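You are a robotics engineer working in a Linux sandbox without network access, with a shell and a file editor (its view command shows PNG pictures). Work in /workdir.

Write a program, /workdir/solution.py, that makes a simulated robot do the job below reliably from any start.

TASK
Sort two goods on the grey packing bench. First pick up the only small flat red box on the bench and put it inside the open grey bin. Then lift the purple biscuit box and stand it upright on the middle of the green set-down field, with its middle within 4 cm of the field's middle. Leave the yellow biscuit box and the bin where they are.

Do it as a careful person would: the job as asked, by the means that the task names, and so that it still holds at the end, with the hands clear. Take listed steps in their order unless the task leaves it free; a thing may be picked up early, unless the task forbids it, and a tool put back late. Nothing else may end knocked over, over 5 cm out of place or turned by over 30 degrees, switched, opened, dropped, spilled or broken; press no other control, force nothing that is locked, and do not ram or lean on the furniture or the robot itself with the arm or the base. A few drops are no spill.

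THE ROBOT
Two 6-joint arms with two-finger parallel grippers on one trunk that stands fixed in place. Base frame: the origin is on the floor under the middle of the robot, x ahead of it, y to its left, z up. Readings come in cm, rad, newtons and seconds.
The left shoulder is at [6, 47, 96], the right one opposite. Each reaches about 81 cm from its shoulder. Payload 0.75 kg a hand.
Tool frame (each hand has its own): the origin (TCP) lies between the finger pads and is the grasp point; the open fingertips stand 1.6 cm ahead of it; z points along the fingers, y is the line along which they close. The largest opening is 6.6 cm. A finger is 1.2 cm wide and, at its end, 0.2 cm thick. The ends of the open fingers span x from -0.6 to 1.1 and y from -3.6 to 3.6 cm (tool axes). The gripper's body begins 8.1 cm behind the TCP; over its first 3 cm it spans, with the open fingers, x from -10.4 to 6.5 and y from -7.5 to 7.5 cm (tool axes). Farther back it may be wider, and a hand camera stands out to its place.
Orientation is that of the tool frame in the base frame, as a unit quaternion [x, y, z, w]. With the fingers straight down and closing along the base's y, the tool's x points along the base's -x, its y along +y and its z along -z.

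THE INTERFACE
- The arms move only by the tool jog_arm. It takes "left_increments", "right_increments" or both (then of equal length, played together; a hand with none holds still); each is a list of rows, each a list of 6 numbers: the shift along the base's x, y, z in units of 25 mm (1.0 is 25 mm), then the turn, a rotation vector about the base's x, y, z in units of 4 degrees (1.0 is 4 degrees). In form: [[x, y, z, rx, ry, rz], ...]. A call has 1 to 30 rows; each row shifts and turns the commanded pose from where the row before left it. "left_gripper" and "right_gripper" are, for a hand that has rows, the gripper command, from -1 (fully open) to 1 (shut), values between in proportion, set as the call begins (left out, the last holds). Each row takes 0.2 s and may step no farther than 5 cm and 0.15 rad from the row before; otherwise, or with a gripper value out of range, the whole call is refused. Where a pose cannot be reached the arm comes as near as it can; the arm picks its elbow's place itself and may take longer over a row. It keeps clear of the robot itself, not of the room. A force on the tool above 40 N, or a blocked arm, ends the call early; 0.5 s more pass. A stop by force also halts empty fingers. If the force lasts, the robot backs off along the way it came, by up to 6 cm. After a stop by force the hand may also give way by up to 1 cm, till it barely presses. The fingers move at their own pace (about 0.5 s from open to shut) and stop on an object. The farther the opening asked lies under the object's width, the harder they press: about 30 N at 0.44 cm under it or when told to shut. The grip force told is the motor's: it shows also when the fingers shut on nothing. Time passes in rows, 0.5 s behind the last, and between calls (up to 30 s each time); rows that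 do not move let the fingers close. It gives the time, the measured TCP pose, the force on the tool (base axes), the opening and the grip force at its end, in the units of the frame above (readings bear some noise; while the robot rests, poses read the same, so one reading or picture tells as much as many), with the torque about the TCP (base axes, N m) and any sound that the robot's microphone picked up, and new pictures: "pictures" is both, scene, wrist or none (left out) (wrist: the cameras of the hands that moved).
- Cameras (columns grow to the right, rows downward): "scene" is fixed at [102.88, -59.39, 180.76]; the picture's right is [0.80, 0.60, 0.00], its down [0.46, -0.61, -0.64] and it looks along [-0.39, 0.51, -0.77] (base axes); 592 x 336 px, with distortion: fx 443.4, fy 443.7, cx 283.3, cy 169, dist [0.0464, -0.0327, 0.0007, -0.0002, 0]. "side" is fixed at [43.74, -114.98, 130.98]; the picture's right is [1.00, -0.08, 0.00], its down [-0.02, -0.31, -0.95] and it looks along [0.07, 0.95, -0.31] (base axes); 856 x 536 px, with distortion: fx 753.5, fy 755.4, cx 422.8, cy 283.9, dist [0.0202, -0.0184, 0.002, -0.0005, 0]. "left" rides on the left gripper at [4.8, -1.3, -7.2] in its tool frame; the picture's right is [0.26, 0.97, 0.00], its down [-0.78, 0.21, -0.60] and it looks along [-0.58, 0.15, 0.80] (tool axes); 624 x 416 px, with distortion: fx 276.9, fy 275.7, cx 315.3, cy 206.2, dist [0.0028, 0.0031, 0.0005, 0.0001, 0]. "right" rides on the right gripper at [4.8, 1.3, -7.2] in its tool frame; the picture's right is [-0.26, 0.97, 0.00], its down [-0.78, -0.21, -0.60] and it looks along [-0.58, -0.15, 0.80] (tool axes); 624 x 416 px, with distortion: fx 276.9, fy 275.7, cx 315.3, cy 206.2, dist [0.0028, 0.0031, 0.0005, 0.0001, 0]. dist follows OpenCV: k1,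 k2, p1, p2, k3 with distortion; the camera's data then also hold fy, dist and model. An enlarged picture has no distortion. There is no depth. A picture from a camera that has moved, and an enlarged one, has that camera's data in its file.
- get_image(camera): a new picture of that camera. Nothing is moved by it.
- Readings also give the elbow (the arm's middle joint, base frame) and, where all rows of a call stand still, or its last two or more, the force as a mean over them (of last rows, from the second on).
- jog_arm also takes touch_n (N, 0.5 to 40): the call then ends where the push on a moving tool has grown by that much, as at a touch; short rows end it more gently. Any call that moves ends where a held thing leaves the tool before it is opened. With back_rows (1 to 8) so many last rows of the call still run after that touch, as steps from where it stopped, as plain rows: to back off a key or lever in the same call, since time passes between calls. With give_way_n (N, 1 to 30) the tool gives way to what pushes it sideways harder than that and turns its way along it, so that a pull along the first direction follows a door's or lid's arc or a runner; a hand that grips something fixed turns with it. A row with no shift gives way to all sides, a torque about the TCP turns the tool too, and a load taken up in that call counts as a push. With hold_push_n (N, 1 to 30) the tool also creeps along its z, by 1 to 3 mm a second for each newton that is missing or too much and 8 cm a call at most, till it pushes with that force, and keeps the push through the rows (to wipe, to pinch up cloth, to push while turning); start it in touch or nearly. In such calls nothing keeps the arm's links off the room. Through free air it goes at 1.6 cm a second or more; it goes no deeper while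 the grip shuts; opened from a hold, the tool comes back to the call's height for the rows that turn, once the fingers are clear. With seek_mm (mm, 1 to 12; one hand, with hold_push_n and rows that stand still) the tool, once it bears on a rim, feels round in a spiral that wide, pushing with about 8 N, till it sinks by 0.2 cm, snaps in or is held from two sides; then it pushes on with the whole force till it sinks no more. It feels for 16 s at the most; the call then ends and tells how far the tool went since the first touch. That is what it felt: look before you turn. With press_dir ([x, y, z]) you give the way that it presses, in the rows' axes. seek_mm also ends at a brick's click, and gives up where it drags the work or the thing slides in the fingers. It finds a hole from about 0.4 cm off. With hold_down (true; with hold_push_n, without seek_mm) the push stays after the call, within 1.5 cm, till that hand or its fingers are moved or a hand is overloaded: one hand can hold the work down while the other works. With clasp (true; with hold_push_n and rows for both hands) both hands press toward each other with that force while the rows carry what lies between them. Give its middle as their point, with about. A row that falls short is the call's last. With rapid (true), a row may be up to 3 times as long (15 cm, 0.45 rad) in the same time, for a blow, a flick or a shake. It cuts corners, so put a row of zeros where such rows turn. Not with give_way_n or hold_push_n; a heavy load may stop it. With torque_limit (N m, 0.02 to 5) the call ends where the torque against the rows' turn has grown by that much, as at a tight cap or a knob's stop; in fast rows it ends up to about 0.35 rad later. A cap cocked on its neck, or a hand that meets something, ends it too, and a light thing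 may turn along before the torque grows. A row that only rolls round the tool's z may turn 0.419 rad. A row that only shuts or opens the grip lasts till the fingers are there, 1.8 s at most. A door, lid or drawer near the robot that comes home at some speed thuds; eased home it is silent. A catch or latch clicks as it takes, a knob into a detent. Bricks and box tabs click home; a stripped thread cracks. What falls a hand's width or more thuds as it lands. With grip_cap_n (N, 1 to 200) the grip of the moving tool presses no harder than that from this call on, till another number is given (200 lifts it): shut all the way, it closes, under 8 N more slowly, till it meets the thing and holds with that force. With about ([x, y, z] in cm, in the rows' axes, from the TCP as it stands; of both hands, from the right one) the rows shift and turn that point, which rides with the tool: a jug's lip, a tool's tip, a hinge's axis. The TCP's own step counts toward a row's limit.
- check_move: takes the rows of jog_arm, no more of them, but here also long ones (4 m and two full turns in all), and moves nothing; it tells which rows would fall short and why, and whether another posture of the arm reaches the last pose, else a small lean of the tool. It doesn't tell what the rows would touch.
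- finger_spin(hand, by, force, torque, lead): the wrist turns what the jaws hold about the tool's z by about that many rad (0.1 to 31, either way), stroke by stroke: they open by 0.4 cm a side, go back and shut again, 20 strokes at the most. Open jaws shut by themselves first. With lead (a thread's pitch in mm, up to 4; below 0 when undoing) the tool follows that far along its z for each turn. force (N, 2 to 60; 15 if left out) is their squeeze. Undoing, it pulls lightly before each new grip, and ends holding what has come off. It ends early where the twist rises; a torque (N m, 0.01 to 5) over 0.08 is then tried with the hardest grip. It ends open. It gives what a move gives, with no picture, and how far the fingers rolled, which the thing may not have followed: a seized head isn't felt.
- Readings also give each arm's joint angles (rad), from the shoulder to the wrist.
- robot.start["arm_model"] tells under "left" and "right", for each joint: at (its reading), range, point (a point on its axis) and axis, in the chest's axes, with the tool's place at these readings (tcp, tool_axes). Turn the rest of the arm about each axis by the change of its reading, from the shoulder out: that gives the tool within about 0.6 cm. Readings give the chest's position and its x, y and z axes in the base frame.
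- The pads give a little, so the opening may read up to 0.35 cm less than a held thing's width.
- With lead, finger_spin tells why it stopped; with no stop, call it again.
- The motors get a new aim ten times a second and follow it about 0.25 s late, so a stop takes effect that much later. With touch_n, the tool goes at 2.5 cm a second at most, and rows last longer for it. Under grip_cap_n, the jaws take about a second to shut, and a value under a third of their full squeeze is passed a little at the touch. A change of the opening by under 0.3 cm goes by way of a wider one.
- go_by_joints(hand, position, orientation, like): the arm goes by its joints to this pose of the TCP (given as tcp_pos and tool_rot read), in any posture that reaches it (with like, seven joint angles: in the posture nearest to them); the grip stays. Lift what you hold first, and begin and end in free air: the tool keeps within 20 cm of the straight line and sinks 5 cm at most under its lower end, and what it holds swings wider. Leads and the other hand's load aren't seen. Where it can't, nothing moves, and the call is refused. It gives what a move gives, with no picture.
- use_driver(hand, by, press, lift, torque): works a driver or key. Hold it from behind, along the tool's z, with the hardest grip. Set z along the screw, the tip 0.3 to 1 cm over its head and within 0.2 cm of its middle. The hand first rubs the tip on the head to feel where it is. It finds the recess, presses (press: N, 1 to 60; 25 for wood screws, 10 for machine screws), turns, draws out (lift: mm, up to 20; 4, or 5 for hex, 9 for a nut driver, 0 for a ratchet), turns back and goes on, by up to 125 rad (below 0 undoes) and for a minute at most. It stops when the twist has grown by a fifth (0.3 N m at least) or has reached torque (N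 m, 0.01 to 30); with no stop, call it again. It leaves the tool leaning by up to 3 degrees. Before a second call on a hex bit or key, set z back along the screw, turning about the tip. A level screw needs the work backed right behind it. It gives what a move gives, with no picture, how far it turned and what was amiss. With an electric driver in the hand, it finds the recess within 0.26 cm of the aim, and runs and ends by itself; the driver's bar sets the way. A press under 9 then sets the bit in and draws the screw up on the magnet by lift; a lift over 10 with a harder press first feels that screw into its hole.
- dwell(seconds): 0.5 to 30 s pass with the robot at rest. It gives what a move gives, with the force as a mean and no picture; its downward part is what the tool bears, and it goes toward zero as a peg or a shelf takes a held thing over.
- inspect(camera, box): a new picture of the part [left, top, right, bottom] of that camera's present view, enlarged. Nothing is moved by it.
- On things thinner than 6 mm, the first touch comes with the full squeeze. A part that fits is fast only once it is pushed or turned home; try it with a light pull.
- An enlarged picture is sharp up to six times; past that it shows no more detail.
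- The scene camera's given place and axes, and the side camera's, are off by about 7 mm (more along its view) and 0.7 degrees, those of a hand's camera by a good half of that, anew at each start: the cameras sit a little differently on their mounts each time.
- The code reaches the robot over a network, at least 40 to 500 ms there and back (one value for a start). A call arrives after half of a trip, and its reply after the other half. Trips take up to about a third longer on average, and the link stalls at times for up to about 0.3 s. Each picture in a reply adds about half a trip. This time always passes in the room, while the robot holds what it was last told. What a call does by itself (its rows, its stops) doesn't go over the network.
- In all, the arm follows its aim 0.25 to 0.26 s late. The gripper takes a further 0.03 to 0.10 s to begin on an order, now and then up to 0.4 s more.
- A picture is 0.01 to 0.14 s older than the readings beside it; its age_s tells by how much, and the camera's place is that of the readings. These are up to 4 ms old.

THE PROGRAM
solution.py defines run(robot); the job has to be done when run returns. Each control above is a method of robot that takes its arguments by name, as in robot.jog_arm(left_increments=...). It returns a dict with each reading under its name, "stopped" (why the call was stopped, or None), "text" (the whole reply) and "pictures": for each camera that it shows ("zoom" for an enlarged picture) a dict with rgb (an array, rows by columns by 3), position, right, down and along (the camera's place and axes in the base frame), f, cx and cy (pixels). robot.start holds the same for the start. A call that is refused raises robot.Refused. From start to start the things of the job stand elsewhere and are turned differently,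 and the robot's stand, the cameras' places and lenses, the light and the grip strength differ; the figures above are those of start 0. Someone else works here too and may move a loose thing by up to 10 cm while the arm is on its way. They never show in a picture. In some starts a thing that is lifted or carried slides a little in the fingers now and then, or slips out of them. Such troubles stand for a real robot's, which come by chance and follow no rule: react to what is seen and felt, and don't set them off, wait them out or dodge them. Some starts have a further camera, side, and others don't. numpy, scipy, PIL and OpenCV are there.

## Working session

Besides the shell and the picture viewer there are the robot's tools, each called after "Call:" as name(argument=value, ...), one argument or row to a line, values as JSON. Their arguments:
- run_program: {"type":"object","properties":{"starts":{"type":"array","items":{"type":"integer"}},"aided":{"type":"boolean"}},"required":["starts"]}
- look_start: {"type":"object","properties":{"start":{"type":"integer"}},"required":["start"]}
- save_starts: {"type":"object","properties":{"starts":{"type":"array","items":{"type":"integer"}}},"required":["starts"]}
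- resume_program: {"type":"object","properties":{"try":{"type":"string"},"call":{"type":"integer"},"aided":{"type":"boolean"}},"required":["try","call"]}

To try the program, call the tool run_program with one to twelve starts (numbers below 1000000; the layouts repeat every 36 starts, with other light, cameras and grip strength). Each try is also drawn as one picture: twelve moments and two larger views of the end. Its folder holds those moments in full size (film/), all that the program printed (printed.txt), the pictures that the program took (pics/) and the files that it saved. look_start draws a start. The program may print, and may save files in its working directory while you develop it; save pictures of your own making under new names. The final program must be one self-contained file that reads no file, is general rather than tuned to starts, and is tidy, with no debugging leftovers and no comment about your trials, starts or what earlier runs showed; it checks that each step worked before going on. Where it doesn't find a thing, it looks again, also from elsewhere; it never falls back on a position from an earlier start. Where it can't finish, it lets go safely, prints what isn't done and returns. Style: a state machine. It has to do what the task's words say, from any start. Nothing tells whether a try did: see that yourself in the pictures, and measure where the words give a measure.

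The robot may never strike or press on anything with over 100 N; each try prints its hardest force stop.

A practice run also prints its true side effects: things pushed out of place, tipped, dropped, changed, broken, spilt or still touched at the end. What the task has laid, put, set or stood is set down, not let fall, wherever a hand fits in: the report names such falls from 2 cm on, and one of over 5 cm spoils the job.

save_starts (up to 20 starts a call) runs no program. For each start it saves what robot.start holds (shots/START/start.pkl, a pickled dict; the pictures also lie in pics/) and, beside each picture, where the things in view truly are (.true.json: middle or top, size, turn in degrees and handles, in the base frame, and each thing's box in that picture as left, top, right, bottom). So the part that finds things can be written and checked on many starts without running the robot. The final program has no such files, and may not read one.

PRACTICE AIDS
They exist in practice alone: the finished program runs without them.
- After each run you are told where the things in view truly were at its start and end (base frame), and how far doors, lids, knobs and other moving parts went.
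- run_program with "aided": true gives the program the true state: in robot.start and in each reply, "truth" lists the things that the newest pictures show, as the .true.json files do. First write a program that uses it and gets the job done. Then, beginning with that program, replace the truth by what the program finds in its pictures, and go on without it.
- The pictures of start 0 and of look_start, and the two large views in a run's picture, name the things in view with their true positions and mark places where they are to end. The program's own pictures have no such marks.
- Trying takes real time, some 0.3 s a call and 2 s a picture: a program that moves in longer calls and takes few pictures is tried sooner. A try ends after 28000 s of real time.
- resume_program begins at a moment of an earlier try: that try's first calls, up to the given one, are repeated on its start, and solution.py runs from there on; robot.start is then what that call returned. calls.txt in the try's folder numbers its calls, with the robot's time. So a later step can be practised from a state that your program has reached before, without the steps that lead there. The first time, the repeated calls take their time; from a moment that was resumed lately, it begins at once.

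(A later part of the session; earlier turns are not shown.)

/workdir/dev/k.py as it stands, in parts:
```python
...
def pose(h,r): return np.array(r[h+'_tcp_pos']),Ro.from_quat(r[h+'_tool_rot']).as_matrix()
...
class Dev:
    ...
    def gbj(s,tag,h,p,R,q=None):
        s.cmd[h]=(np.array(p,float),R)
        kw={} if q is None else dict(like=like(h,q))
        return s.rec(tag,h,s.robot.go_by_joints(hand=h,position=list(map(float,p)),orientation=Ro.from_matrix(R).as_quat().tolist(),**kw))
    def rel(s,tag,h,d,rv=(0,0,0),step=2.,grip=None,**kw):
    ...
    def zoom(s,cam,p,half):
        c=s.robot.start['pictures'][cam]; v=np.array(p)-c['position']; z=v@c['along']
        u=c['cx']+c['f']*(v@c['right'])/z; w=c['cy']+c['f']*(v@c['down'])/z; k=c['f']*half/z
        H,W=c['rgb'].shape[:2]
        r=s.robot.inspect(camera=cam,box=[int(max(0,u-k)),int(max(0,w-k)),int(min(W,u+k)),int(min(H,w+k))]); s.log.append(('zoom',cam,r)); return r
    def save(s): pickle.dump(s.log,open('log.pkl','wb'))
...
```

View /tmp/a.png

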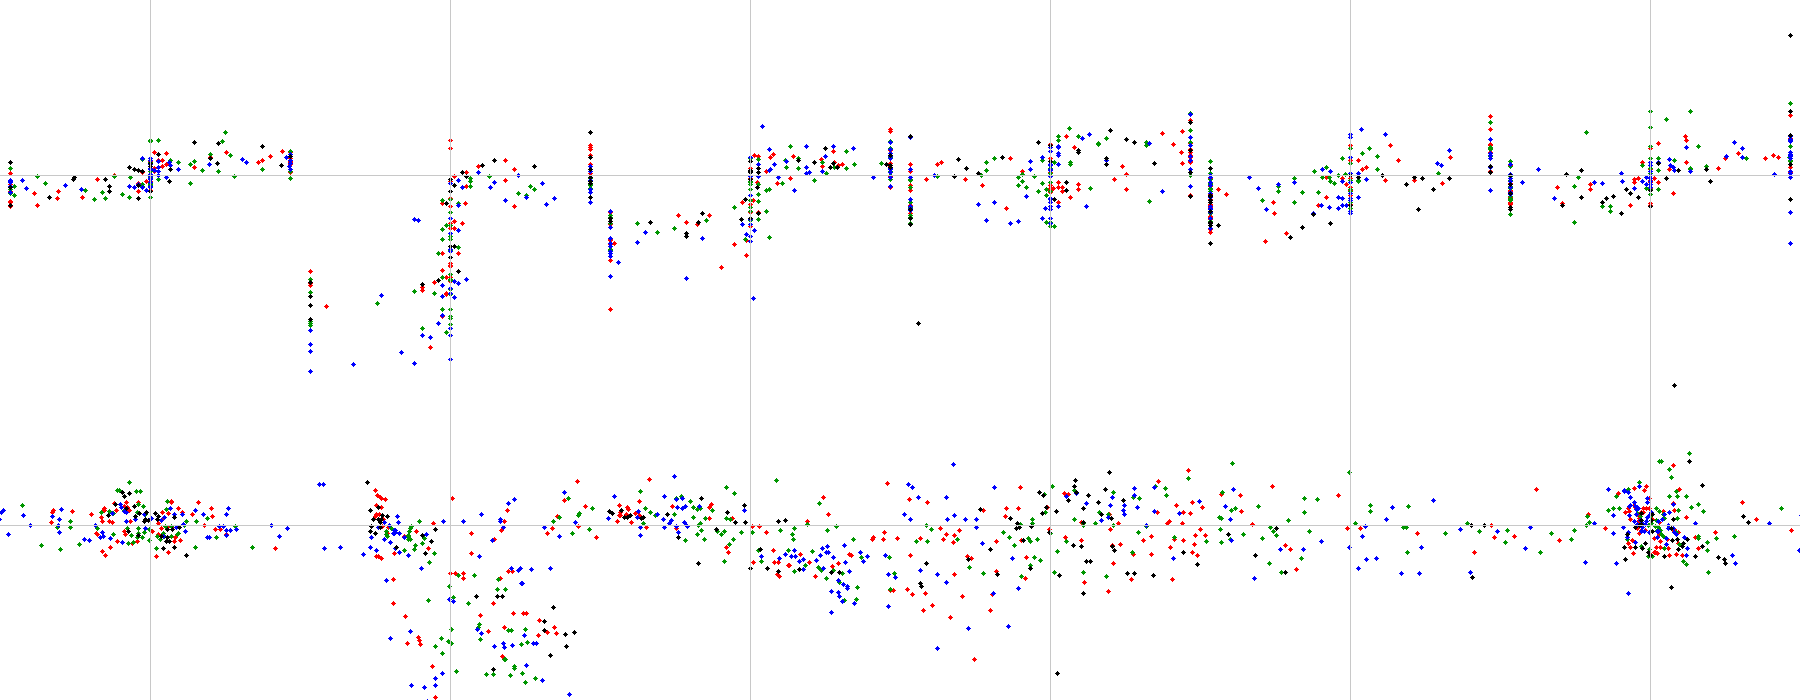

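```bash
cd /workdir; mkdir -p src; cat > src/a_geometry.py <<'E'
"""Put the flat red box into the grey bin, then stand the purple box on the green field.

The red box is wider than the jaws, so it is pinched across its thickness where it
overhangs, passed to the other hand if need be, and laid down in the bin. The purple
box is gripped across its width. Things are found with the fixed camera, and each
grip is lined up with the hand's own camera. Lengths are in cm, angles in rad.
"""
import itertools

import cv2
import numpy as np
from scipy.spatial.transform import Rotation

# ------------------------------------------------------------------ the work place

BENCH_Z = 76.5
RED_SIZE = np.array([11.5, 9.0, 2.0])
BISCUIT_SIZE = np.array([13.7, 6.0, 11.0])
BIN_SIZE = np.array([30.0, 20.0, 9.5])
BIN_WALL, BIN_FLOOR = 1.6, 0.5
FIELD_SIZE = np.array([28.0, 16.0, 0.0])
AREA_LOW, AREA_HIGH = np.array([12.0, -70.0]), np.array([88.0, 70.0])
UP = np.array([0.0, 0.0, 1.0])

# ------------------------------------------------------------------------ geometry


def rot_x(a):
    c, s = np.cos(a), np.sin(a)
    return np.array([[1, 0, 0], [0, c, -s], [0, s, c]])


def rot_y(a):
    c, s = np.cos(a), np.sin(a)
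    return np.array([[c, 0, s], [0, 1, 0], [-s, 0, c]])


def rot_z(a):
    c, s = np.cos(a), np.sin(a)
    return np.array([[c, -s, 0], [s, c, 0], [0, 0, 1]])


def rot(vector):
    return cv2.Rodrigues(np.asarray(vector, float))[0]


def turn_between(a, b):
    """The rotation vector, in base axes, that takes orientation a to b."""
    return Rotation.from_matrix(b @ a.T).as_rotvec()


def unit(v):
    return np.asarray(v, float) / np.linalg.norm(v)


def tool_axes(z, y):
    z = unit(z)
    y = unit(y - z * np.dot(y, z))
    return np.column_stack([np.cross(y, z), y, z])


class Pose:
    def __init__(self, p, R=np.eye(3)):
        self.p, self.R = np.asarray(p, float), np.asarray(R, float)

    def __matmul__(self, other):
        return other.at(self.p + self.R @ other.p, self.R @ other.R)

    def at(self, p, R):
        return Pose(p, R)

    def inverse(self):
        return Pose(-self.R.T @ self.p, self.R.T)

    def shifted(self, shift):
        return self.at(self.p + shift, self.R)

    def backed(self, distance):
        """This pose, drawn back along its own z."""
        return self.shifted(-distance * self.R[:, 2])

    def to_base(self, points):
        return np.asarray(points, float) @ self.R.T + self.p

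    def to_own(self, points):
        return (np.asarray(points, float) - self.p) @ self.R

    @property
    def yaw(self):
        return np.arctan2(self.R[1, 0], self.R[0, 0])


class Box(Pose):
    SIGNS = np.array(list(itertools.product((-0.5, 0.5), repeat=3)))

    def __init__(self, p, R, size):
        super().__init__(p, R)
        self.size = np.asarray(size, float)

    @classmethod
    def between(cls, low, high):
        low, high = np.asarray(low, float), np.asarray(high, float)
        return cls((low + high) / 2, np.eye(3), np.abs(high - low))

    @classmethod
    def standing(cls, xy, yaw, size, foot=BENCH_Z):
        return cls([xy[0], xy[1], foot + size[2] / 2], rot_z(yaw), size)

    def at(self, p, R):
        return Box(p, R, self.size)

    def corners(self):
        return self.to_base(self.SIGNS * self.size)

    def edge_points(self, step=2.0):
        ticks = [np.linspace(-s / 2, s / 2, int(np.ceil(s / step)) + 1) for s in self.size]
        grid = np.array(list(itertools.product(*ticks)))
        return self.to_base(grid[np.isclose(np.abs(grid), self.size / 2).sum(1) >= 2])

    def distance(self, points):
        """Signed distance of each point from the box."""
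        d = np.abs(self.to_own(points)) - self.size / 2
        return np.linalg.norm(np.maximum(d, 0), axis=-1) + np.minimum(d.max(-1), 0)

    def hides(self, eye, points, pad=0.0):
        """For each point, whether the box lies between it and the eye."""
        start = self.to_own(eye)
        way = self.to_own(points) - start
        way = np.where(np.abs(way) < 1e-9, 1e-9, way)
        half = self.size / 2 + pad
        a, b = (-half - start) / way, (half - start) / way
        enter, leave = np.minimum(a, b).max(-1), np.maximum(a, b).min(-1)
        return (enter < leave) & (enter < 1) & (leave > 0)


def clearance(points, solids):
    return min((solid.distance(points).min() for solid in solids), default=np.inf)


def bin_walls(tub):
    half = tub.size / 2
    inner = half - [BIN_WALL, BIN_WALL, 0]
    walls = []
    for s in (1, -1):
        walls.append(Box.between([s * inner[0], -half[1], -half[2]], [s * half[0], half[1], half[2]]))
        walls.append(Box.between([-half[0], s * inner[1], -half[2]], [half[0], s * half[1], half[2]]))
    return [tub @ wall for wall in walls]


# ------------------------------------------------------------------------ the arms

SHOULDER = {"left": np.array([6.0, 47.0, 96.0]), "right": np.array([6.0, -47.0, 96.0])}
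OTHER = {"left": "right", "right": "left"}
JOINT_SIGNS = {"left": np.array([-1.0, 1, 1, -1, 1, -1]), "right": np.ones(6)}
JOINT_LOW = np.array([-3.054, -1.815, 0.035, -3.054, -1.832, -3.054])
JOINT_HIGH = np.array([3.054, 1.221, 3.106, 3.054, 2.199, 3.054])
UPPER_ARM = np.array([5.955, 0.0, 30.0])
FOREARM, HAND_LENGTH, TIP, OPEN = 30.0, 20.0, 1.6, 6.6
WRIST_TO_TOOL = np.array([[0.0, 0, 1], [0, 1, 0], [-1, 0, 0]])
PLATFORM = Box.between([-30, -62, 78.5], [17.5, 62, 83.3])
HAND_BODY = [Box.between([-2.5, -7.5, -11.1], [2.5, 7.5, -8.1]),
             Box.between([2.5, -2.6, -10.0], [6.5, 2.6, -7.0]),
             Box.between([-10.4, -2.4, -14.0], [-3.0, 2.4, -8.6]),
             Box.between([-3.3, -3.0, -22.5], [3.3, 3.0, -11.1])]
HAND_BODY_POINTS = np.vstack([part.edge_points() for part in HAND_BODY])
# Sections of a finger: z, least x, greatest x, and its back's distance from the pad.
FINGER = np.array([[1.6, -0.6, 1.1, 0.3], [0.0, -1.0, 1.4, 0.9], [-1.5, -1.5, 1.8, 1.4],
                   [-3.0, -2.0, 2.2, 2.0], [-4.5, -2.6, 2.6, 2.4], [-6.5, -2.6, 2.6, 2.6]])


def finger_points(opening, sides=(1, -1)):
    return np.array([[x, side * (opening / 2 + y), z] for side in sides
                     for z, x0, x1, back in FINGER for x in (x0, x1) for y in (0, back)])


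def finger_solids(opening):
    return [Box.between([x0, side * opening / 2, z0], [x1, side * (opening / 2 + back), z1])
            for side in (1, -1)
            for z0, z1, x0, x1, back in ((1.6, -1.5, -1.2, 1.5, 1.1), (-1.5, -8.1, -2.5, 2.5, 2.5))]


def hand_points(opening):
    return np.vstack([HAND_BODY_POINTS, finger_points(opening)])


def chain(side, q):
    """Tool pose, elbow and wrist for the joint angles q."""
    R = rot_z(q[0]) @ rot_y(q[1])
    elbow = SHOULDER[side] + R @ UPPER_ARM
    R = R @ rot_y(q[2] - np.pi / 2)
    wrist = elbow + FOREARM * R[:, 0]
    R = R @ rot_x(q[3]) @ rot_y(q[4]) @ rot_x(q[5])
    return Pose(wrist + HAND_LENGTH * R[:, 0], R @ WRIST_TO_TOOL), elbow, wrist


def tool_pose(side, q):
    return chain(side, q)[0]


def postures(side, pose, margin=0.0):
    """All joint angles that reach the pose and keep the margin from their ends."""
    wrist = pose.p - HAND_LENGTH * pose.R[:, 2] - SHOULDER[side]
    upper, span = np.linalg.norm(UPPER_ARM), np.linalg.norm(wrist)
    bend = (upper ** 2 + FOREARM ** 2 - span ** 2) / (2 * upper * FOREARM)
    if abs(bend) >= np.cos(3 * margin) - 1e-6:
        return []
    crook = np.arctan2(UPPER_ARM[0], UPPER_ARM[2])
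    waist = np.arctan2(wrist[1], wrist[0])
    shoulder = (np.arctan2(np.hypot(*wrist[:2]), wrist[2]) - crook
                - np.arccos((upper ** 2 + span ** 2 - FOREARM ** 2) / (2 * upper * span)))
    elbow = np.pi - np.arccos(bend) + crook
    M = (rot_z(waist) @ rot_y(shoulder + elbow - np.pi / 2)).T @ pose.R @ WRIST_TO_TOOL.T
    found = [np.array([waist, shoulder, elbow, np.arctan2(s * M[1, 0], -s * M[2, 0]),
                       s * np.arccos(np.clip(M[0, 0], -1, 1)), np.arctan2(s * M[0, 1], s * M[0, 2])])
             for s in (1, -1)]
    return [q for q in found if (q > JOINT_LOW + margin).all() and (q < JOINT_HIGH - margin).all()]


def posture_near(side, pose, q, margin=0.0, within=1.2):
    """The joint angles for the pose that follow on from q without a flip of the wrist."""
    near = [s for s in postures(side, pose, margin) if np.abs(s - q).max() < within]
    return min(near, key=lambda s: np.abs(s - q).sum(), default=None)


def link(a, b, width):
    across = np.cross(UP, b - a)
    across = across if np.linalg.norm(across) > 1e-6 else np.array([0.0, 1.0, 0.0])
    return Box((a + b) / 2, tool_axes(b - a, across), [width, width, np.linalg.norm(b - a) + width / 2])


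def arm_solids(side, q, opening):
    tool, elbow, wrist = chain(side, q)
    base = SHOULDER[side]
    return ([link(base - 12 * UP, base, 13.0), link(base, elbow, 8.0), link(elbow, wrist, 7.0)]
            + [tool @ part for part in HAND_BODY + finger_solids(opening)])


def forearm_points(side, q):
    """Points round the outer part of the forearm."""
    _, elbow, wrist = chain(side, q)
    axes = link(elbow, wrist, 1.0).R
    ring = 3.2 * np.array([axes[:, 0], -axes[:, 0], axes[:, 1], -axes[:, 1]])
    return (np.linspace(elbow, wrist, 8)[1:, None] + ring).reshape(-1, 3)


E
cat > src/b_vision.py <<'E'
# -------------------------------------------------------------------------- vision

# Least hue, greatest hue (degrees), least saturation and least chroma (of 255).
COLOURS = {"red": (-22, 25, 0.33, 38), "purple": (262, 332, 0.20, 17),
           "green": (95, 175, 0.13, 14), "yellow": (36, 60, 0.50, 60)}


class View:
    """One picture, freed of distortion, with the camera's pose."""

    def __init__(self, picture):
        f, fy = picture["f"], picture.get("fy", picture["f"])
        self.K = np.array([[f, 0, picture["cx"]], [0, fy, picture["cy"]], [0, 0, 1.0]])
        self.rgb = np.ascontiguousarray(picture["rgb"], np.uint8)
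        self.height, self.width = self.rgb.shape[:2]
        self.blind = np.zeros((self.height, self.width), bool)
        if picture.get("dist") is not None:
            u, v = cv2.initUndistortRectifyMap(self.K, np.asarray(picture["dist"], float), None, self.K,
                                               (self.width, self.height), cv2.CV_32FC1)
            self.rgb = cv2.remap(self.rgb, u, v, cv2.INTER_LINEAR, borderMode=cv2.BORDER_REPLICATE)
            self.blind = (u < 0) | (v < 0) | (u > self.width - 1) | (v > self.height - 1)
        axes = np.column_stack([picture["right"], picture["down"], picture["along"]])
        self.pose = Pose(picture["position"], Rotation.from_matrix(axes).as_matrix())
        self.solids = []
        self._masks = {}

    def project(self, points):
        own = self.pose.to_own(points)
        return (own / np.maximum(own[..., 2:], 0.1)) @ self.K[:2].T

    def depth(self, points):
        return self.pose.to_own(points)[..., 2]

    def rays(self, pixels):
        """Directions of unit depth through the pixels."""
        pixels = np.atleast_2d(pixels)
        return np.column_stack([pixels, np.ones(len(pixels))]) @ np.linalg.inv(self.K).T @ self.pose.R.T

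    def on_level(self, pixels, z):
        rays = self.rays(pixels)
        return self.pose.p + rays * (z - self.pose.p[2]) / np.minimum(rays[:, 2:], -1e-6)

    def sample(self, image, pixels, outside=0):
        u, v = np.moveaxis(np.rint(pixels).astype(int), -1, 0)
        inside = (u >= 0) & (v >= 0) & (u < self.width) & (v < self.height)
        return np.where(inside, image[np.clip(v, 0, self.height - 1), np.clip(u, 0, self.width - 1)], outside)

    def cover(self, points, pad=0):
        """The pixels within the outline of the points."""
        mask = np.zeros((self.height, self.width), np.uint8)
        hull = cv2.convexHull(np.clip(self.project(points), -1e4, 1e4).astype(np.int32))
        cv2.fillConvexPoly(mask, hull, 1)
        if pad:
            cv2.polylines(mask, [hull], True, 1, 2 * int(pad))
        return mask > 0

    def unseen(self, points, extra=(), pad=0.8):
        """Which points are outside the picture or behind something."""
        hidden = self.sample(self.blind, self.project(points), True) | (self.depth(points) < 1)
        for solid in self.solids:
            hidden |= solid.hides(self.pose.p, points, pad)
        for solid in extra:
            hidden |= solid.hides(self.pose.p, points, 0.1)
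        return hidden

    def mask(self, colour):
        if colour not in self._masks:
            smooth = cv2.GaussianBlur(self.rgb, (0, 0), 0.7).astype(np.float32)
            hue, saturation, value = cv2.split(cv2.cvtColor(smooth, cv2.COLOR_RGB2HSV))
            low, high, least_saturation, least_chroma = COLOURS[colour]
            mask = (((hue - low) % 360 < high - low) & (saturation > least_saturation)
                    & (saturation * value > least_chroma))
            count, labels, stats, _ = cv2.connectedComponentsWithStats(mask.astype(np.uint8))
            self._masks[colour] = mask & (stats[:, cv2.CC_STAT_AREA] >= 8)[labels]
        return self._masks[colour]

    def blobs(self, colour, z, least_area):
        """Where the patches of that colour lie at the level z, the largest first (area in cm2)."""
        joined = cv2.morphologyEx(self.mask(colour).astype(np.uint8), cv2.MORPH_CLOSE, np.ones((7, 7), np.uint8))
        _, _, stats, centres = cv2.connectedComponentsWithStats(joined)
        found = []
        for pixels, centre in zip(stats[1:, cv2.CC_STAT_AREA], centres[1:]):
            place = self.on_level(centre, z)[0]
            area = pixels * (self.depth(place) / self.K[0, 0]) ** 2
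            if area > least_area and (place[:2] > AREA_LOW).all() and (place[:2] < AREA_HIGH).all():
                found.append((area, place))
        return [place for _, place in sorted(found, key=lambda item: -item[0])]


def outline_order(view, box):
    return cv2.convexHull(view.project(box.corners()).astype(np.float32), returnPoints=False).ravel()


def outline_edges(view, box, order):
    """Start, run and outward normal of each edge of the box's outline in the picture."""
    start = view.project(box.corners()[order])
    run = np.roll(start, -1, 0) - start
    return start, run, run[:, ::-1] * [1, -1] / (np.linalg.norm(run, axis=1, keepdims=True) + 1e-9)


def outline_error(view, box, order, pixels):
    start, _, normal = outline_edges(view, box, order)
    return (pixels @ normal.T - (start * normal).sum(1)).max(1)


def trace_outline(view, box, colour, reach, others):
    """Where the colour ends near the box's outline, and how many places could be tested."""
    order = outline_order(view, box)
    corners = box.corners()[order]
    _, run, normal = outline_edges(view, box, order)
    counts = np.clip(np.linalg.norm(run, axis=1) / 3, 1, 22).astype(int)
    points = np.vstack([a + (b - a) * ((np.arange(n) + 0.5) / n)[:, None]
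                        for a, b, n in zip(corners, np.roll(corners, -1, 0), counts)])
    normal = np.repeat(normal, counts, axis=0)
    pixels, depth = view.project(points), view.depth(points)
    steps = np.arange(int(reach), -int(reach) - 1, -1)
    lines = view.sample(view.mask(colour), pixels[:, None] + steps[:, None] * normal[:, None], False)
    first = lines.argmax(1)
    ends = pixels + (steps[first] + 0.5)[:, None] * normal
    beyond = view.pose.p + view.rays(ends + 2 * normal) * depth[:, None]
    good = (first > 0) & ~view.unseen(beyond, others) & (depth > 1)
    return order, ends[good], int((good | ~view.unseen(points, others)).sum())


class Fit:
    """Boxes fitted to the outlines of their colours in one picture.

    The boxes move as one within `spread` (three shifts, three turns, in base axes), and
    each but the first also slides and turns on its own support within `own_spread`.
    """

    def __init__(self, view, boxes, colours, spread, own_spread=(1.5, 1.5, 0.15), search=3.0):
        self.view, self.start, self.colours = view, boxes, colours
        self.sigma = np.concatenate([spread] + [own_spread] * (len(boxes) - 1)) + 1e-6
        self.pixel = max(view.depth(boxes[0].p), 5.0) / view.K[0, 0]
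        self.x = np.zeros(len(self.sigma))
        for share in (1.0, 1.0, 0.7, 0.45, 0.3, 0.2, 0.12, 0.08, 0.05):
            reach = max(share * search / self.pixel, 3.0)
            traces = self._trace(reach)
            for _ in range(2):
                self._improve(traces, max(reach / 4, 1.0))
        self.boxes = self._placed(self.x)
        self.box = self.boxes[0]
        self._judge()

    def _placed(self, x):
        turn, pivot = rot(x[3:6]), self.start[0].p
        group = Pose(pivot + x[:3] - turn @ pivot, turn)
        own = np.concatenate([np.zeros(3), x[6:]]).reshape(-1, 3)
        return [group @ box.at(box.p + [dx, dy, 0], rot_z(yaw) @ box.R)
                for box, (dx, dy, yaw) in zip(self.start, own)]

    def _trace(self, reach):
        boxes = self._placed(self.x)
        return [trace_outline(self.view, box, colour, reach, [b for b in boxes if b is not box])
                for box, colour in zip(boxes, self.colours)]

    def _errors(self, x, traces):
        return np.concatenate([outline_error(self.view, box, order, pixels)
                               for box, (order, pixels, _) in zip(self._placed(x), traces)])

    def _improve(self, traces, scale):
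        errors = self._errors(self.x, traces)
        steps = np.diag(self.sigma) * 1e-3
        slopes = np.column_stack([(self._errors(self.x + step, traces) - errors) * 1e3 for step in steps])
        weights = 1 / (1 + (errors / scale) ** 2) / (3 * scale) ** 2
        normal = slopes.T @ (slopes * weights[:, None]) + np.eye(len(self.x))
        self.x = self.x - self.sigma * np.linalg.solve(normal, slopes.T @ (errors * weights) + self.x / self.sigma)
        self.doubt = self.sigma * np.sqrt(np.diag(np.linalg.inv(normal)))

    def _judge(self):
        """`match`: the share of each visible outline that is there; `hits`: how much that is."""
        tolerance = max(1.8, 0.15 / self.pixel)
        self.hits, self.match = [], []
        for box, (order, pixels, tested) in zip(self.boxes, self._trace(3 * tolerance)):
            hits = int((np.abs(outline_error(self.view, box, order, pixels)) < tolerance).sum())
            self.hits.append(hits)
            self.match.append(hits / max(tested, 1))

    def sound(self, match=0.6, hits=14):
        return min(self.match) >= match and min(self.hits) >= hits


ON_BENCH = (4.0, 4.0, 0.0, 0.0, 0.0, 0.5)


def find_box(view, colour, size, foot=BENCH_Z, carrying=None):
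    """The best fit of a box that stands at that level, with another lying across it if given."""
    fits = []
    for place in view.blobs(colour, foot + size[2] / 2, 15)[:2]:
        for yaw in np.arange(6) * np.pi / 6:
            boxes, colours = [Box.standing(place, yaw, size, foot)], [colour]
            if carrying:
                boxes.append(Box.standing(place, yaw + np.pi / 2, carrying[1], foot + size[2]))
                colours.append(carrying[0])
            fits.append(Fit(view, boxes, colours, ON_BENCH, search=5.0))
    best = max(fits, key=lambda fit: sum(fit.match) * np.sqrt(sum(fit.hits)), default=None)
    return best if best and best.sound() else None


class TopView:
    """A picture redrawn from above at one level, to search it for a rectangle."""
    CELL = 0.4

    def __init__(self, view, z, extra=()):
        xs, ys = (np.arange(a, b, self.CELL) for a, b in zip(AREA_LOW, AREA_HIGH))
        points = np.stack([*np.meshgrid(xs, ys), np.full((len(ys), len(xs)), z)], -1)
        self.u, self.v = np.moveaxis(view.project(points).astype(np.float32), -1, 0)
        self.seen = ~view.unseen(points, extra, pad=1.2)
        self.view = view

    def draw(self, image):
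        """The picture-sized image on the grid, smoothed first where pixels are finer than cells."""
        fine = np.median(np.hypot(*np.gradient(self.u))[self.seen]) if self.seen.any() else 1.0
        image = cv2.GaussianBlur(image.astype(np.float32), (0, 0), float(np.clip(0.35 * fine, 0.3, 4)))
        return cv2.remap(image, self.u, self.v, cv2.INTER_LINEAR, borderMode=cv2.BORDER_REPLICATE)

    def mean(self, image, size, offset=(0, 0)):
        """At each cell, the mean of the image over a rectangle of that size and offset."""
        mean = cv2.blur(image, tuple(int(s / self.CELL / 2) * 2 + 1 for s in size), borderType=cv2.BORDER_CONSTANT)
        shift = np.float32([[1, 0, -offset[0] / self.CELL], [0, 1, -offset[1] / self.CELL]])
        return cv2.warpAffine(mean, shift, image.shape[::-1]) if any(offset) else mean

    def search(self, layers, score):
        """The score, place and yaw of the best cell, given the layers turned to each yaw."""
        rows, columns = self.seen.shape
        side = int(np.hypot(rows, columns))

        def best_at(yaw):
            R = rot_z(yaw)[:2, :2]
            back = np.column_stack([R, np.array([columns, rows]) / 2 - R @ [side / 2, side / 2]])
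            scores = score(*(cv2.warpAffine(layer.astype(np.float32), back, (side, side),
                                            flags=cv2.INTER_LINEAR | cv2.WARP_INVERSE_MAP) for layer in layers))
            _, top, _, cell = cv2.minMaxLoc(scores)
            return top, AREA_LOW + self.CELL * (back @ [*cell, 1]), yaw

        coarse = sorted(map(best_at, np.radians(np.arange(0, 180, 4))), key=lambda item: -item[0])
        fine = [best_at(yaw + step) for _, _, yaw in coarse[:2] for step in np.radians([-2, -1, 1, 2])]
        return max(coarse + fine, key=lambda item: item[0])


def greyness(top):
    """Log brightness on the grid, relative to the bench, and where it is a neutral light grey."""
    rgb = top.draw(top.view.rgb) + 8
    plain = top.seen & (rgb.min(-1) > 0.72 * rgb.max(-1)) & (rgb.max(-1) > 100)
    rgb = rgb / (np.median(rgb[plain], axis=0) if plain.any() else 180.0)
    light = np.log(rgb.mean(-1))
    return light, (rgb.min(-1) > 0.8 * rgb.max(-1)) & (light > -1.25)


def find_bin(view, extra=()):
    """The bin, by the outer and inner edges of its grey rim."""
    top = TopView(view, BENCH_Z + BIN_SIZE[2], extra)
    light, grey = greyness(top)
    seen = cv2.erode(top.seen.astype(np.uint8), np.ones((3, 3), np.uint8))
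    outer, inner = BIN_SIZE[:2] / 2 - 0.1, BIN_SIZE[:2] / 2 - BIN_WALL + 0.1

    def score(light, seen, grey, other):
        slopes = [cv2.Sobel(light, cv2.CV_32F, 1 - k, k) / 8 for k in (0, 1)]
        total = 0
        for k in (0, 1):
            across = np.eye(2)[k]
            strip = (1 - across) * (2 * inner[1 - k] - 1)
            clean = np.abs(slopes[k]) > 1.5 * np.abs(slopes[1 - k])
            edge = np.where(clean, np.tanh(slopes[k] / 0.035), 0) * grey
            for s in (1, -1):
                rim = top.mean(np.abs(edge) * seen + 0.2 * (1 - seen), strip, s * outer[k] * across)
                lip = top.mean(np.maximum(s * edge, -0.5 * s * edge) * seen + 0.2 * (1 - seen), strip,
                               s * inner[k] * across)
                total = total + np.sqrt(np.maximum(rim + lip, 0) / 2) / 4
        return total - top.mean(other, BIN_SIZE[:2]) - np.maximum(0.5 - top.mean(seen, BIN_SIZE[:2]), 0)

    near_grey = cv2.dilate(grey.astype(np.uint8), np.ones((3, 3), np.uint8))
    quality, place, yaw = top.search([light, seen, near_grey, top.seen & ~grey], score)
    return Box.standing(place, yaw, BIN_SIZE), quality


def find_field(view, extra=()):
    """The field: the rectangle that holds all of the green and none of the bare bench."""
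    top = TopView(view, BENCH_Z, extra)
    green = cv2.morphologyEx((top.draw(view.mask("green")) > 0.5).astype(np.uint8), cv2.MORPH_CLOSE,
                             np.ones((5, 5), np.uint8)) > 0
    light, grey = greyness(top)
    bare = grey & (light > -0.25) & top.seen & ~green
    quality, place, yaw = top.search([green - 0.6 * bare], lambda layer: top.mean(layer, FIELD_SIZE[:2]))
    return Box.standing(place, yaw, FIELD_SIZE), quality


E
cat > dev/build.sh <<'E'
cd /workdir; cat src/*.py > dev/sol.py
E
cat > dev/util.py <<'E'
import sys,pickle,json,glob,time; sys.path.insert(0,'/workdir/dev')
from sol import *
def q_of(h,r): return np.delete(np.array(r[h+'_joint angles']),2)*JOINT_SIGNS[h]
def pose_of(h,r): return Pose(r[h+'_tcp_pos'],Rotation.from_quat(r[h+'_tool_rot']).as_matrix())
def tbox(t):
    if 'top' in t: return Box.standing(t['top'],np.radians(t['yaw']),FIELD_SIZE)
    if 'bin' in t['name']: return Box.standing(t['centre'],np.radians(t['yaw']+90),BIN_SIZE)
    return Box(t['centre'],rot_z(np.radians(t['yaw'])),t['size'])
def load(i):
    s=pickle.load(open(f'/workdir/shots/{i}/start.pkl','rb')); T=json.load(open(f'/workdir/shots/{i}/pics/000_scene.true.json'))['things']
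    return s,[tbox(t) for t in T[:4]]
def draw(im,view,b,col=(0,255,0),S=1):
    u=(view.project(b.corners())+.5)*S-.5
    for i in range(8):
        for j in range(i):
            if bin(i^j).count('1')==1: cv2.line(im,tuple(np.clip(u[i]*16,-1e6,1e6).astype(int)),tuple(np.clip(u[j]*16,-1e6,1e6).astype(int)),col,1,cv2.LINE_AA,4)
def dyaw(a,b): return (np.degrees(a.yaw-b.yaw)+90)%180-90
def sheet(ims,n,name='/tmp/a.png',size=None):
    size=size or ims[0].shape[1::-1]
    ims=[cv2.resize(i,size,interpolation=cv2.INTER_AREA) for i in ims]; ims+=[ims[0]*0]*(-len(ims)%n)
    cv2.imwrite(name,np.vstack([np.hstack(ims[k:k+n]) for k in range(0,len(ims),n)]))
E
cat > dev/v1.py <<'E'
from util import *
ids=[int(a) for a in sys.argv[1:]] or range(36)
for i in ids:
    s,T=load(i); v=View(s['pictures']['scene']); v.solids=[x for h in OTHER for x in arm_solids(h,q_of(h,s),6.6)]
    t=time.time(); f=find_box(v,'purple',BISCUIT_SIZE,carrying=('red',RED_SIZE)); t1=time.time()
    e=lambda a,b:'%5.1f %5.1f %4.0f'%(*(a.p-b.p)[:2],dyaw(a,b))
    b,qb=find_bin(v,f.boxes if f else []); t2=time.time(); g,qg=find_field(v,[b]+(f.boxes if f else [])); t3=time.time()
    print('%2d'%i,('P '+e(f.box,T[2])+' R '+e(f.boxes[1],T[0])+' m %.2f %.2f'%tuple(f.match)) if f else 'NONE','| B',e(b,T[1]),'%.2f'%qb,'| F',e(g,T[3]),'%.2f'%qg)
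print(t1-t,t2-t1,t3-t2)
E
sh dev/build.sh; cd dev; python3 v1.py
```

```text
 0 P  -1.4   1.6   -1 R  -1.4   1.5    1 m 0.76 0.87 | B  -1.0   1.3    2 0.88 | F  -0.9   0.6    0 0.94
 1 NONE | B   0.1  -0.3    0 0.91 | F   0.5  -1.2    0 0.91
 2 NONE | B  -0.5  -7.0    3 0.79 | F  -0.1   1.2    0 0.99
 3 NONE | B   0.5  -0.3    0 0.92 | F   0.5   0.6    0 0.98
 4 NONE | B  -0.5   0.4   -2 0.92 | F  -1.1   0.2    0 0.95
 5 NONE | B  -2.0   0.2    0 0.95 | F  -2.6   0.3   -1 0.67
 6 NONE | B  -1.5  -1.4   -1 0.79 | F  -2.1  -1.0    0 0.92
 7 NONE | B   1.0   0.8    1 0.87 | F   1.7   0.6    0 0.09
 8 P  -2.1  -1.5   -6 R  -2.1  -1.4   -4 m 0.62 0.77 | B  -0.7  -0.5   -2 0.93 | F  -1.3  -1.2   -4 0.92
 9 NONE | B  -0.3   1.5    0 0.88 | F  -0.3   0.8    0 0.95
10 NONE | B   1.7  -2.5    0 0.86 | F   2.3  -4.2    0 0.74
11 NONE | B   0.5  -0.3    0 0.92 | F   0.3   0.2    0 0.99
12 NONE | B  -1.6   0.0    0 0.86 | F  -1.3  -1.2    0 0.88
13 NONE | B  -0.7  -1.2    0 0.89 | F  -0.1  -1.8    0 0.99
14 NONE | B   1.2   0.7   -1 0.73 | F   1.1   1.0    0 1.00
15 NONE | B   1.4  -0.1   -1 0.91 | F   1.3   0.8    0 0.78
16 NONE | B  -1.3   2.4    0 0.88 | F  -0.6   1.7    1 0.99
17 NONE | B   0.4  -0.1    1 0.80 | F   1.3  -0.4    0 0.93
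18 P  -0.3  -1.9    2 R   0.3  -2.0    1 m 0.88 0.98 | B  -0.3  -2.9    0 0.87 | F   0.3  -1.8    0 0.67
19 NONE | B   1.0  -0.1    1 0.87 | F   0.9   0.0    0 0.80
20 NONE | B  -1.0  -0.9    1 0.87 | F  -0.3  -0.1    3 0.69
21 P  -0.6  -1.4   12 R  -1.6  -0.7    1 m 0.62 0.97 | B  -0.3   0.5   -1 0.95 | F  -1.3   0.5   -2 0.86
22 NONE | B   0.9  -0.1   -1 0.86 | F   0.7   0.5   -2 0.90
23 NONE | B  -1.0  -0.7    1 0.91 | F  -0.7  -1.4    0 0.97
24 NONE | B  -0.9  -0.2    1 0.92 | F  -0.7  -0.8    0 0.91
25 NONE | B  -0.1   1.5    0 0.94 | F  -0.1   2.0    0 0.22
26 P  -1.2  -0.7   -3 R  -0.9  -0.4   -1 m 0.66 0.83 | B  -0.6  -1.0    0 0.93 | F  -0.9  -0.8    0 0.93
27 NONE | B   1.5   1.5    0 0.89 | F   1.7   2.6    0 0.70
28 NONE | B   0.3  -1.1    0 0.87 | F   0.5  -1.2    0 0.77
29 P  -0.7   1.7    1 R  -0.4   1.9    0 m 0.68 0.91 | B  -0.4   1.7    0 0.88 | F  -0.3   2.6    0 0.84
30 NONE | B   5.1  -0.2   -1 0.81 | F  -0.1   0.6    0 0.94
31 P   0.7   0.4    2 R   0.7   0.8    0 m 0.63 0.94 | B   0.8   0.5    0 0.95 | F   0.3   0.4   -2 0.89
32 NONE | B  -1.4   0.2    1 0.91 | F  -0.9   0.4    0 0.98
33 NONE | B   0.5  -1.4    1 0.93 | F   0.7  -0.5    2 0.82
34 NONE | B   0.7   0.4    0 0.92 | F   0.3  -0.4    0 0.98
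35 P  -1.5   0.6   -1 R  -2.1   0.7   -1 m 0.78 0.72 | B  -0.7   1.0   -1 0.95 | F  -0.5   0.6    0 0.96
0.8192446231842041 2.0652005672454834 0.5839049816131592
```

```bash
cd /workdir/dev; cat > v2.py <<'E'
from util import *
ims=[]
for i in [1,2,5,7,12,13,16,22,25,30]:
    s,T=load(i); v=View(s['pictures']['scene'])
    u=v.project(T[2].p+[0,0,1]).astype(int); k=int(13*v.K[0,0]/v.depth(T[2].p))
    m=np.zeros_like(v.rgb); m[v.mask('red')]=(0,0,255); m[v.mask('purple')]=(255,0,200); m[v.mask('green')]=(0,255,0)
    c=lambda im: cv2.resize(im[max(0,u[1]-k):u[1]+k,u[0]-k:u[0]+k],(190,190),interpolation=cv2.INTER_NEAREST)
    ims.append(np.vstack([c(v.rgb[:,:,::-1]),c(m)]))
    if i in(7,25):
        p=v.project(T[3].p+[4,-5,0]).astype(int); print(i,v.rgb[p[1],p[0]])
sheet(ims,10)
E
python3 v2.py
```

```text
7 [138 150 122]
25 [114 129 107]
```

View /tmp/a.png

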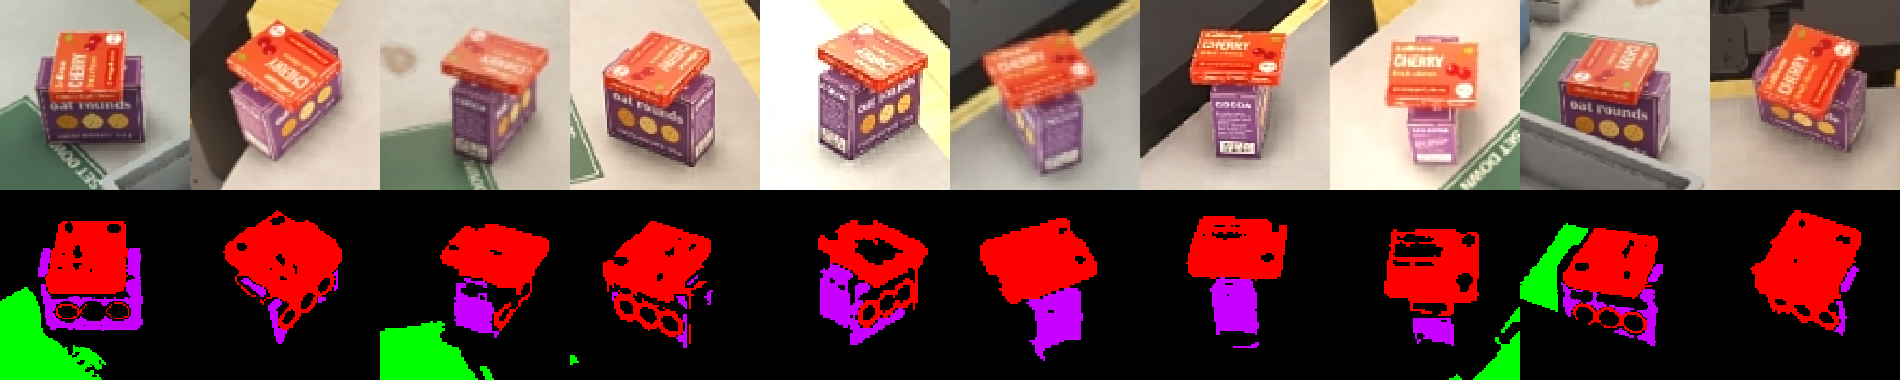

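```bash
cd /workdir; python3 - <<'E'
s=open('src/b_vision.py').read()
s=s.replace('''class View:
    """One picture, freed of distortion, with the camera's pose."""

    def __init__(self, picture):
''','''def white_balance(picture):
    """Gains that make the light, nearly grey parts of the picture neutral."""
    rgb = np.asarray(picture["rgb"], np.float32)[::3, ::3].reshape(-1, 3)
    gains = np.ones(3, np.float32)
    for greyness in (0.70, 0.82, 0.90):
        even = rgb * gains
        plain = (even.min(1) > greyness * even.max(1)) & (rgb.max(1) > 110) & (rgb.max(1) < 248)
        if plain.sum() > 200:
            gains = np.median(rgb[plain, 1:2] / rgb[plain], axis=0)
    return gains


class View:
    """One picture, freed of distortion and colour cast, with the camera's pose."""

    def __init__(self, picture, gains):
''')
s=s.replace('''        self.rgb = np.ascontiguousarray(picture["rgb"], np.uint8)
''','''        self.rgb = np.asarray(picture["rgb"], np.float32) * gains
''')
s=s.replace("smooth = cv2.GaussianBlur(self.rgb, (0, 0), 0.7).astype(np.float32)","smooth = cv2.GaussianBlur(self.rgb, (0, 0), 0.7)")
s=s.replace('''            count, labels, stats, _ = cv2.connectedComponentsWithStats(mask.astype(np.uint8))
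            self._masks[colour] = mask & (stats[:, cv2.CC_STAT_AREA] >= 8)[labels]
''','''            solid = cv2.morphologyEx(mask.astype(np.uint8), cv2.MORPH_OPEN, np.ones((3, 3), np.uint8))
            _, labels, stats, _ = cv2.connectedComponentsWithStats(mask.astype(np.uint8))
            self._masks[colour] = solid > 0 if colour == "red" else mask & (stats[:, cv2.CC_STAT_AREA] >= 12)[labels]
''')
s=s.replace('"red": (-22, 25, 0.33, 38), "purple": (262, 332, 0.20, 17)','"red": (-18, 25, 0.30, 38), "purple": (255, 332, 0.18, 15)').replace('"green": (95, 175, 0.13, 14)','"green": (95, 185, 0.10, 12)')
open('src/b_vision.py','w').write(s)
E
cat >> dev/util.py <<'E'
def view_of(s,cam,r=None,key=None):
    return View((r or s)['pictures'][key or cam],white_balance(s['pictures'][cam]))
E
sed -i "s/View(s\['pictures'\]\['scene'\])/view_of(s,'scene')/" dev/v1.py dev/v2.py
cat dev/k.py - > solution.py <<'E'
def run(robot):
    d=Dev(robot); c=np.array(robot.start['truth'][2]['centre'])
    d.zoom('scene',c+[0,0,1],16); d.save()
E
sh dev/build.sh; cd dev; python3 v1.py | awk '{printf "%s\n",$0}' | cut -c1-110 | grep -c NONE
```

```text
6
```

Call:
run_program(
  starts=[2,5,7,13,16,30],
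  aided=true,
)

```text
start 2: the program ran to its end; ended at 0 s after 1 calls; force stops 0; side effects: none; picture: runs/008_start2/film.png
truly, at the start (base frame, cm): small red box middle [34.0, -23.2, 88.5], turned 163.0 degrees; grey order bin middle [65.3, 8.1, 81.2], turned 88.0 degrees; biscuit box middle [34.0, -23.2, 82.0], turned 73.0 degrees; green set-down field top [64.5, -18.0, 76.5], turned -90.0 degrees
truly, at the end (base frame, cm): small red box middle [34.0, -23.2, 88.5], turned 163.0 degrees; grey order bin middle [65.3, 8.1, 81.2], turned 88.0 degrees; biscuit box middle [34.0, -23.2, 82.0], turned 73.0 degrees; green set-down field top [64.5, -18.0, 76.5], turned -90.0 degrees

start 5: the program ran to its end; ended at 1 s after 1 calls; force stops 0; side effects: none; picture: runs/008_start5/film.png
truly, at the start (base frame, cm): small red box middle [48.1, -28.8, 88.5], turned -44.0 degrees; grey order bin middle [64.8, 9.9, 81.2], turned -114.0 degrees; biscuit box middle [48.1, -28.8, 82.0], turned -134.0 degrees; green set-down field top [59.5, -18.0, 76.5], turned -90.0 degrees
truly, at the end (base frame, cm): small red box middle [48.1, -28.8, 88.5], turned -44.0 degrees; grey order bin middle [64.8, 9.9, 81.2], turned -114.0 degrees; biscuit box middle [48.1, -28.8, 82.0], turned -134.0 degrees; green set-down field top [59.5, -18.0, 76.5], turned -90.0 degrees

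start 7: the program ran to its end; ended at 1 s after 1 calls; force stops 0; side effects: none; picture: runs/008_start7/film.png
truly, at the start (base frame, cm): small red box middle [41.6, -2.9, 88.5], turned 41.0 degrees; grey order bin middle [53.7, 37.9, 81.2], turned -18.0 degrees; biscuit box middle [41.6, -2.9, 82.0], turned -49.0 degrees; green set-down field top [59.5, -13.0, 76.5], turned -90.0 degrees
truly, at the end (base frame, cm): small red box middle [41.6, -2.9, 88.5], turned 41.0 degrees; grey order bin middle [53.7, 37.9, 81.2], turned -18.0 degrees; biscuit box middle [41.6, -2.9, 82.0], turned -49.0 degrees; green set-down field top [59.5, -13.0, 76.5], turned -90.0 degrees

start 13: the program ran to its end; ended at 1 s after 1 calls; force stops 0; side effects: none; picture: runs/008_start13/film.png
truly, at the start (base frame, cm): small red box middle [29.3, 5.2, 88.5], turned 70.0 degrees; grey order bin middle [40.0, 29.8, 81.2], turned 42.0 degrees; biscuit box middle [29.3, 5.2, 82.0], turned -20.0 degrees; green set-down field top [54.5, -23.0, 76.5], turned -90.0 degrees
truly, at the end (base frame, cm): small red box middle [29.3, 5.2, 88.5], turned 70.0 degrees; grey order bin middle [40.0, 29.8, 81.2], turned 42.0 degrees; biscuit box middle [29.3, 5.2, 82.0], turned -20.0 degrees; green set-down field top [54.5, -23.0, 76.5], turned -90.0 degrees

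start 16: the program ran to its end; ended at 0 s after 1 calls; force stops 0; side effects: none; picture: runs/008_start16/film.png
truly, at the start (base frame, cm): small red box middle [27.7, -13.3, 88.5], turned 30.0 degrees; grey order bin middle [44.8, 26.2, 81.2], turned -135.0 degrees; biscuit box middle [27.7, -13.3, 82.0], turned -60.0 degrees; green set-down field top [54.5, -18.0, 76.5], turned -90.0 degrees
truly, at the end (base frame, cm): small red box middle [27.7, -13.3, 88.5], turned 30.0 degrees; grey order bin middle [44.8, 26.2, 81.2], turned -135.0 degrees; biscuit box middle [27.7, -13.3, 82.0], turned -60.0 degrees; green set-down field top [54.5, -18.0, 76.5], turned -90.0 degrees

start 30: the program ran to its end; ended at 0 s after 1 calls; force stops 0; side effects: none; picture: runs/008_start30/film.png
truly, at the start (base frame, cm): small red box middle [25.0, -7.0, 88.5], turned 153.0 degrees; grey order bin middle [34.9, 17.0, 81.2], turned -99.0 degrees; biscuit box middle [25.0, -7.0, 82.0], turned 63.0 degrees; green set-down field top [54.5, -13.0, 76.5], turned -90.0 degrees
truly, at the end (base frame, cm): small red box middle [25.0, -7.0, 88.5], turned 153.0 degrees; grey order bin middle [34.9, 17.0, 81.2], turned -99.0 degrees; biscuit box middle [25.0, -7.0, 82.0], turned 63.0 degrees; green set-down field top [54.5, -13.0, 76.5], turned -90.0 degrees
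```

```bash
cd /workdir/dev; cat > v3.py <<'E'
from util import *
ims=[]
for f in sorted(glob.glob('../runs/008*/log.pkl')):
    i=int(f.split('start')[1].split('/')[0]); s,T=load(i); r=pickle.load(open(f,'rb'))[0][2]
    v=view_of(s,'scene',r,'zoom'); v.solids=[x for h in OTHER for x in arm_solids(h,q_of(h,s),6.6)]
    f=find_box(v,'purple',BISCUIT_SIZE,carrying=('red',RED_SIZE))
    e=lambda a,b:'%5.1f %5.1f %4.0f'%(*(a.p-b.p)[:2],dyaw(a,b))
    print(i,('P '+e(f.box,T[2])+' R '+e(f.boxes[1],T[0])+' m %.2f %.2f'%tuple(f.match)) if f else 'NONE')
    im=np.clip(v.rgb[:,:,::-1],0,255).astype('uint8').copy()
    if f: [draw(im,v,b) for b in f.boxes]
    m=np.zeros_like(im); m[v.mask('red')]=(0,0,255); m[v.mask('purple')]=(255,0,200)
    ims.append(np.vstack([im[:,140:450],m[:,140:450]]))
sheet(ims,6)
ims=[]
for h in('left','right'):
    A=[];
    for i in range(36):
        s,T=load(i); v=view_of(s,h); t=pose_of(h,s); A.append(v.rgb)
        if i<3: print(h,(t.inverse()@v.pose).p.round(2),(t.inverse()@v.pose).R[:,2].round(3),v.K[0,0],v.K[:2,2])
    s,T=load(0); v=view_of(s,h); t=pose_of(h,s)
    for a in (np.mean(A,0),A[0]):
        im=cv2.resize(np.clip(a[:,:,::-1]*1.3,0,255).astype('uint8'),None,fx=3,fy=3)
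        for sy in(1,-1):
            for x in(-.6,.6,1.1):
                u=v.project(t.to_base([x,3.3*sy,1.6]))*3+1; cv2.circle(im,tuple(u.astype(int)),3,(0,0,255) if x<1 else (255,0,0),-1)
        ims.append(im[300:720,480:1410])
sheet(ims,2,'/tmp/b.png')
E
python3 v3.py
```

```text
13 P  -0.2  -1.3    0 R  -0.3  -1.4    1 m 0.96 0.95
16 P  -0.7   1.7    1 R  -0.7   1.8    0 m 0.76 0.96
2 P  -0.3   1.2    1 R  -0.3   1.1    0 m 0.83 0.93
30 P  -0.5   0.6    1 R  -0.4   0.6   -0 m 0.73 0.89
5 P  -2.8  -0.3    1 R  -2.5   0.2    1 m 0.92 0.98
7 P   1.2   0.6   -2 R   1.3   1.0    0 m 0.80 0.99
left [ 4.85 -1.16 -7.25] [-0.574  0.153  0.804] 276.9 [315.3 206.2]
left [ 4.89 -1.22 -7.25] [-0.578  0.152  0.801] 276.9 [315.3 206.2]
left [ 4.86 -1.37 -7.25] [-0.576  0.151  0.803] 276.9 [315.3 206.2]
right [ 4.8   1.19 -7.21] [-0.576 -0.152  0.803] 276.9 [315.3 206.2]
right [ 4.76  1.22 -7.21] [-0.578 -0.155  0.802] 276.9 [315.3 206.2]
right [ 4.81  1.38 -7.21] [-0.576 -0.155  0.803] 276.9 [315.3 206.2]
```

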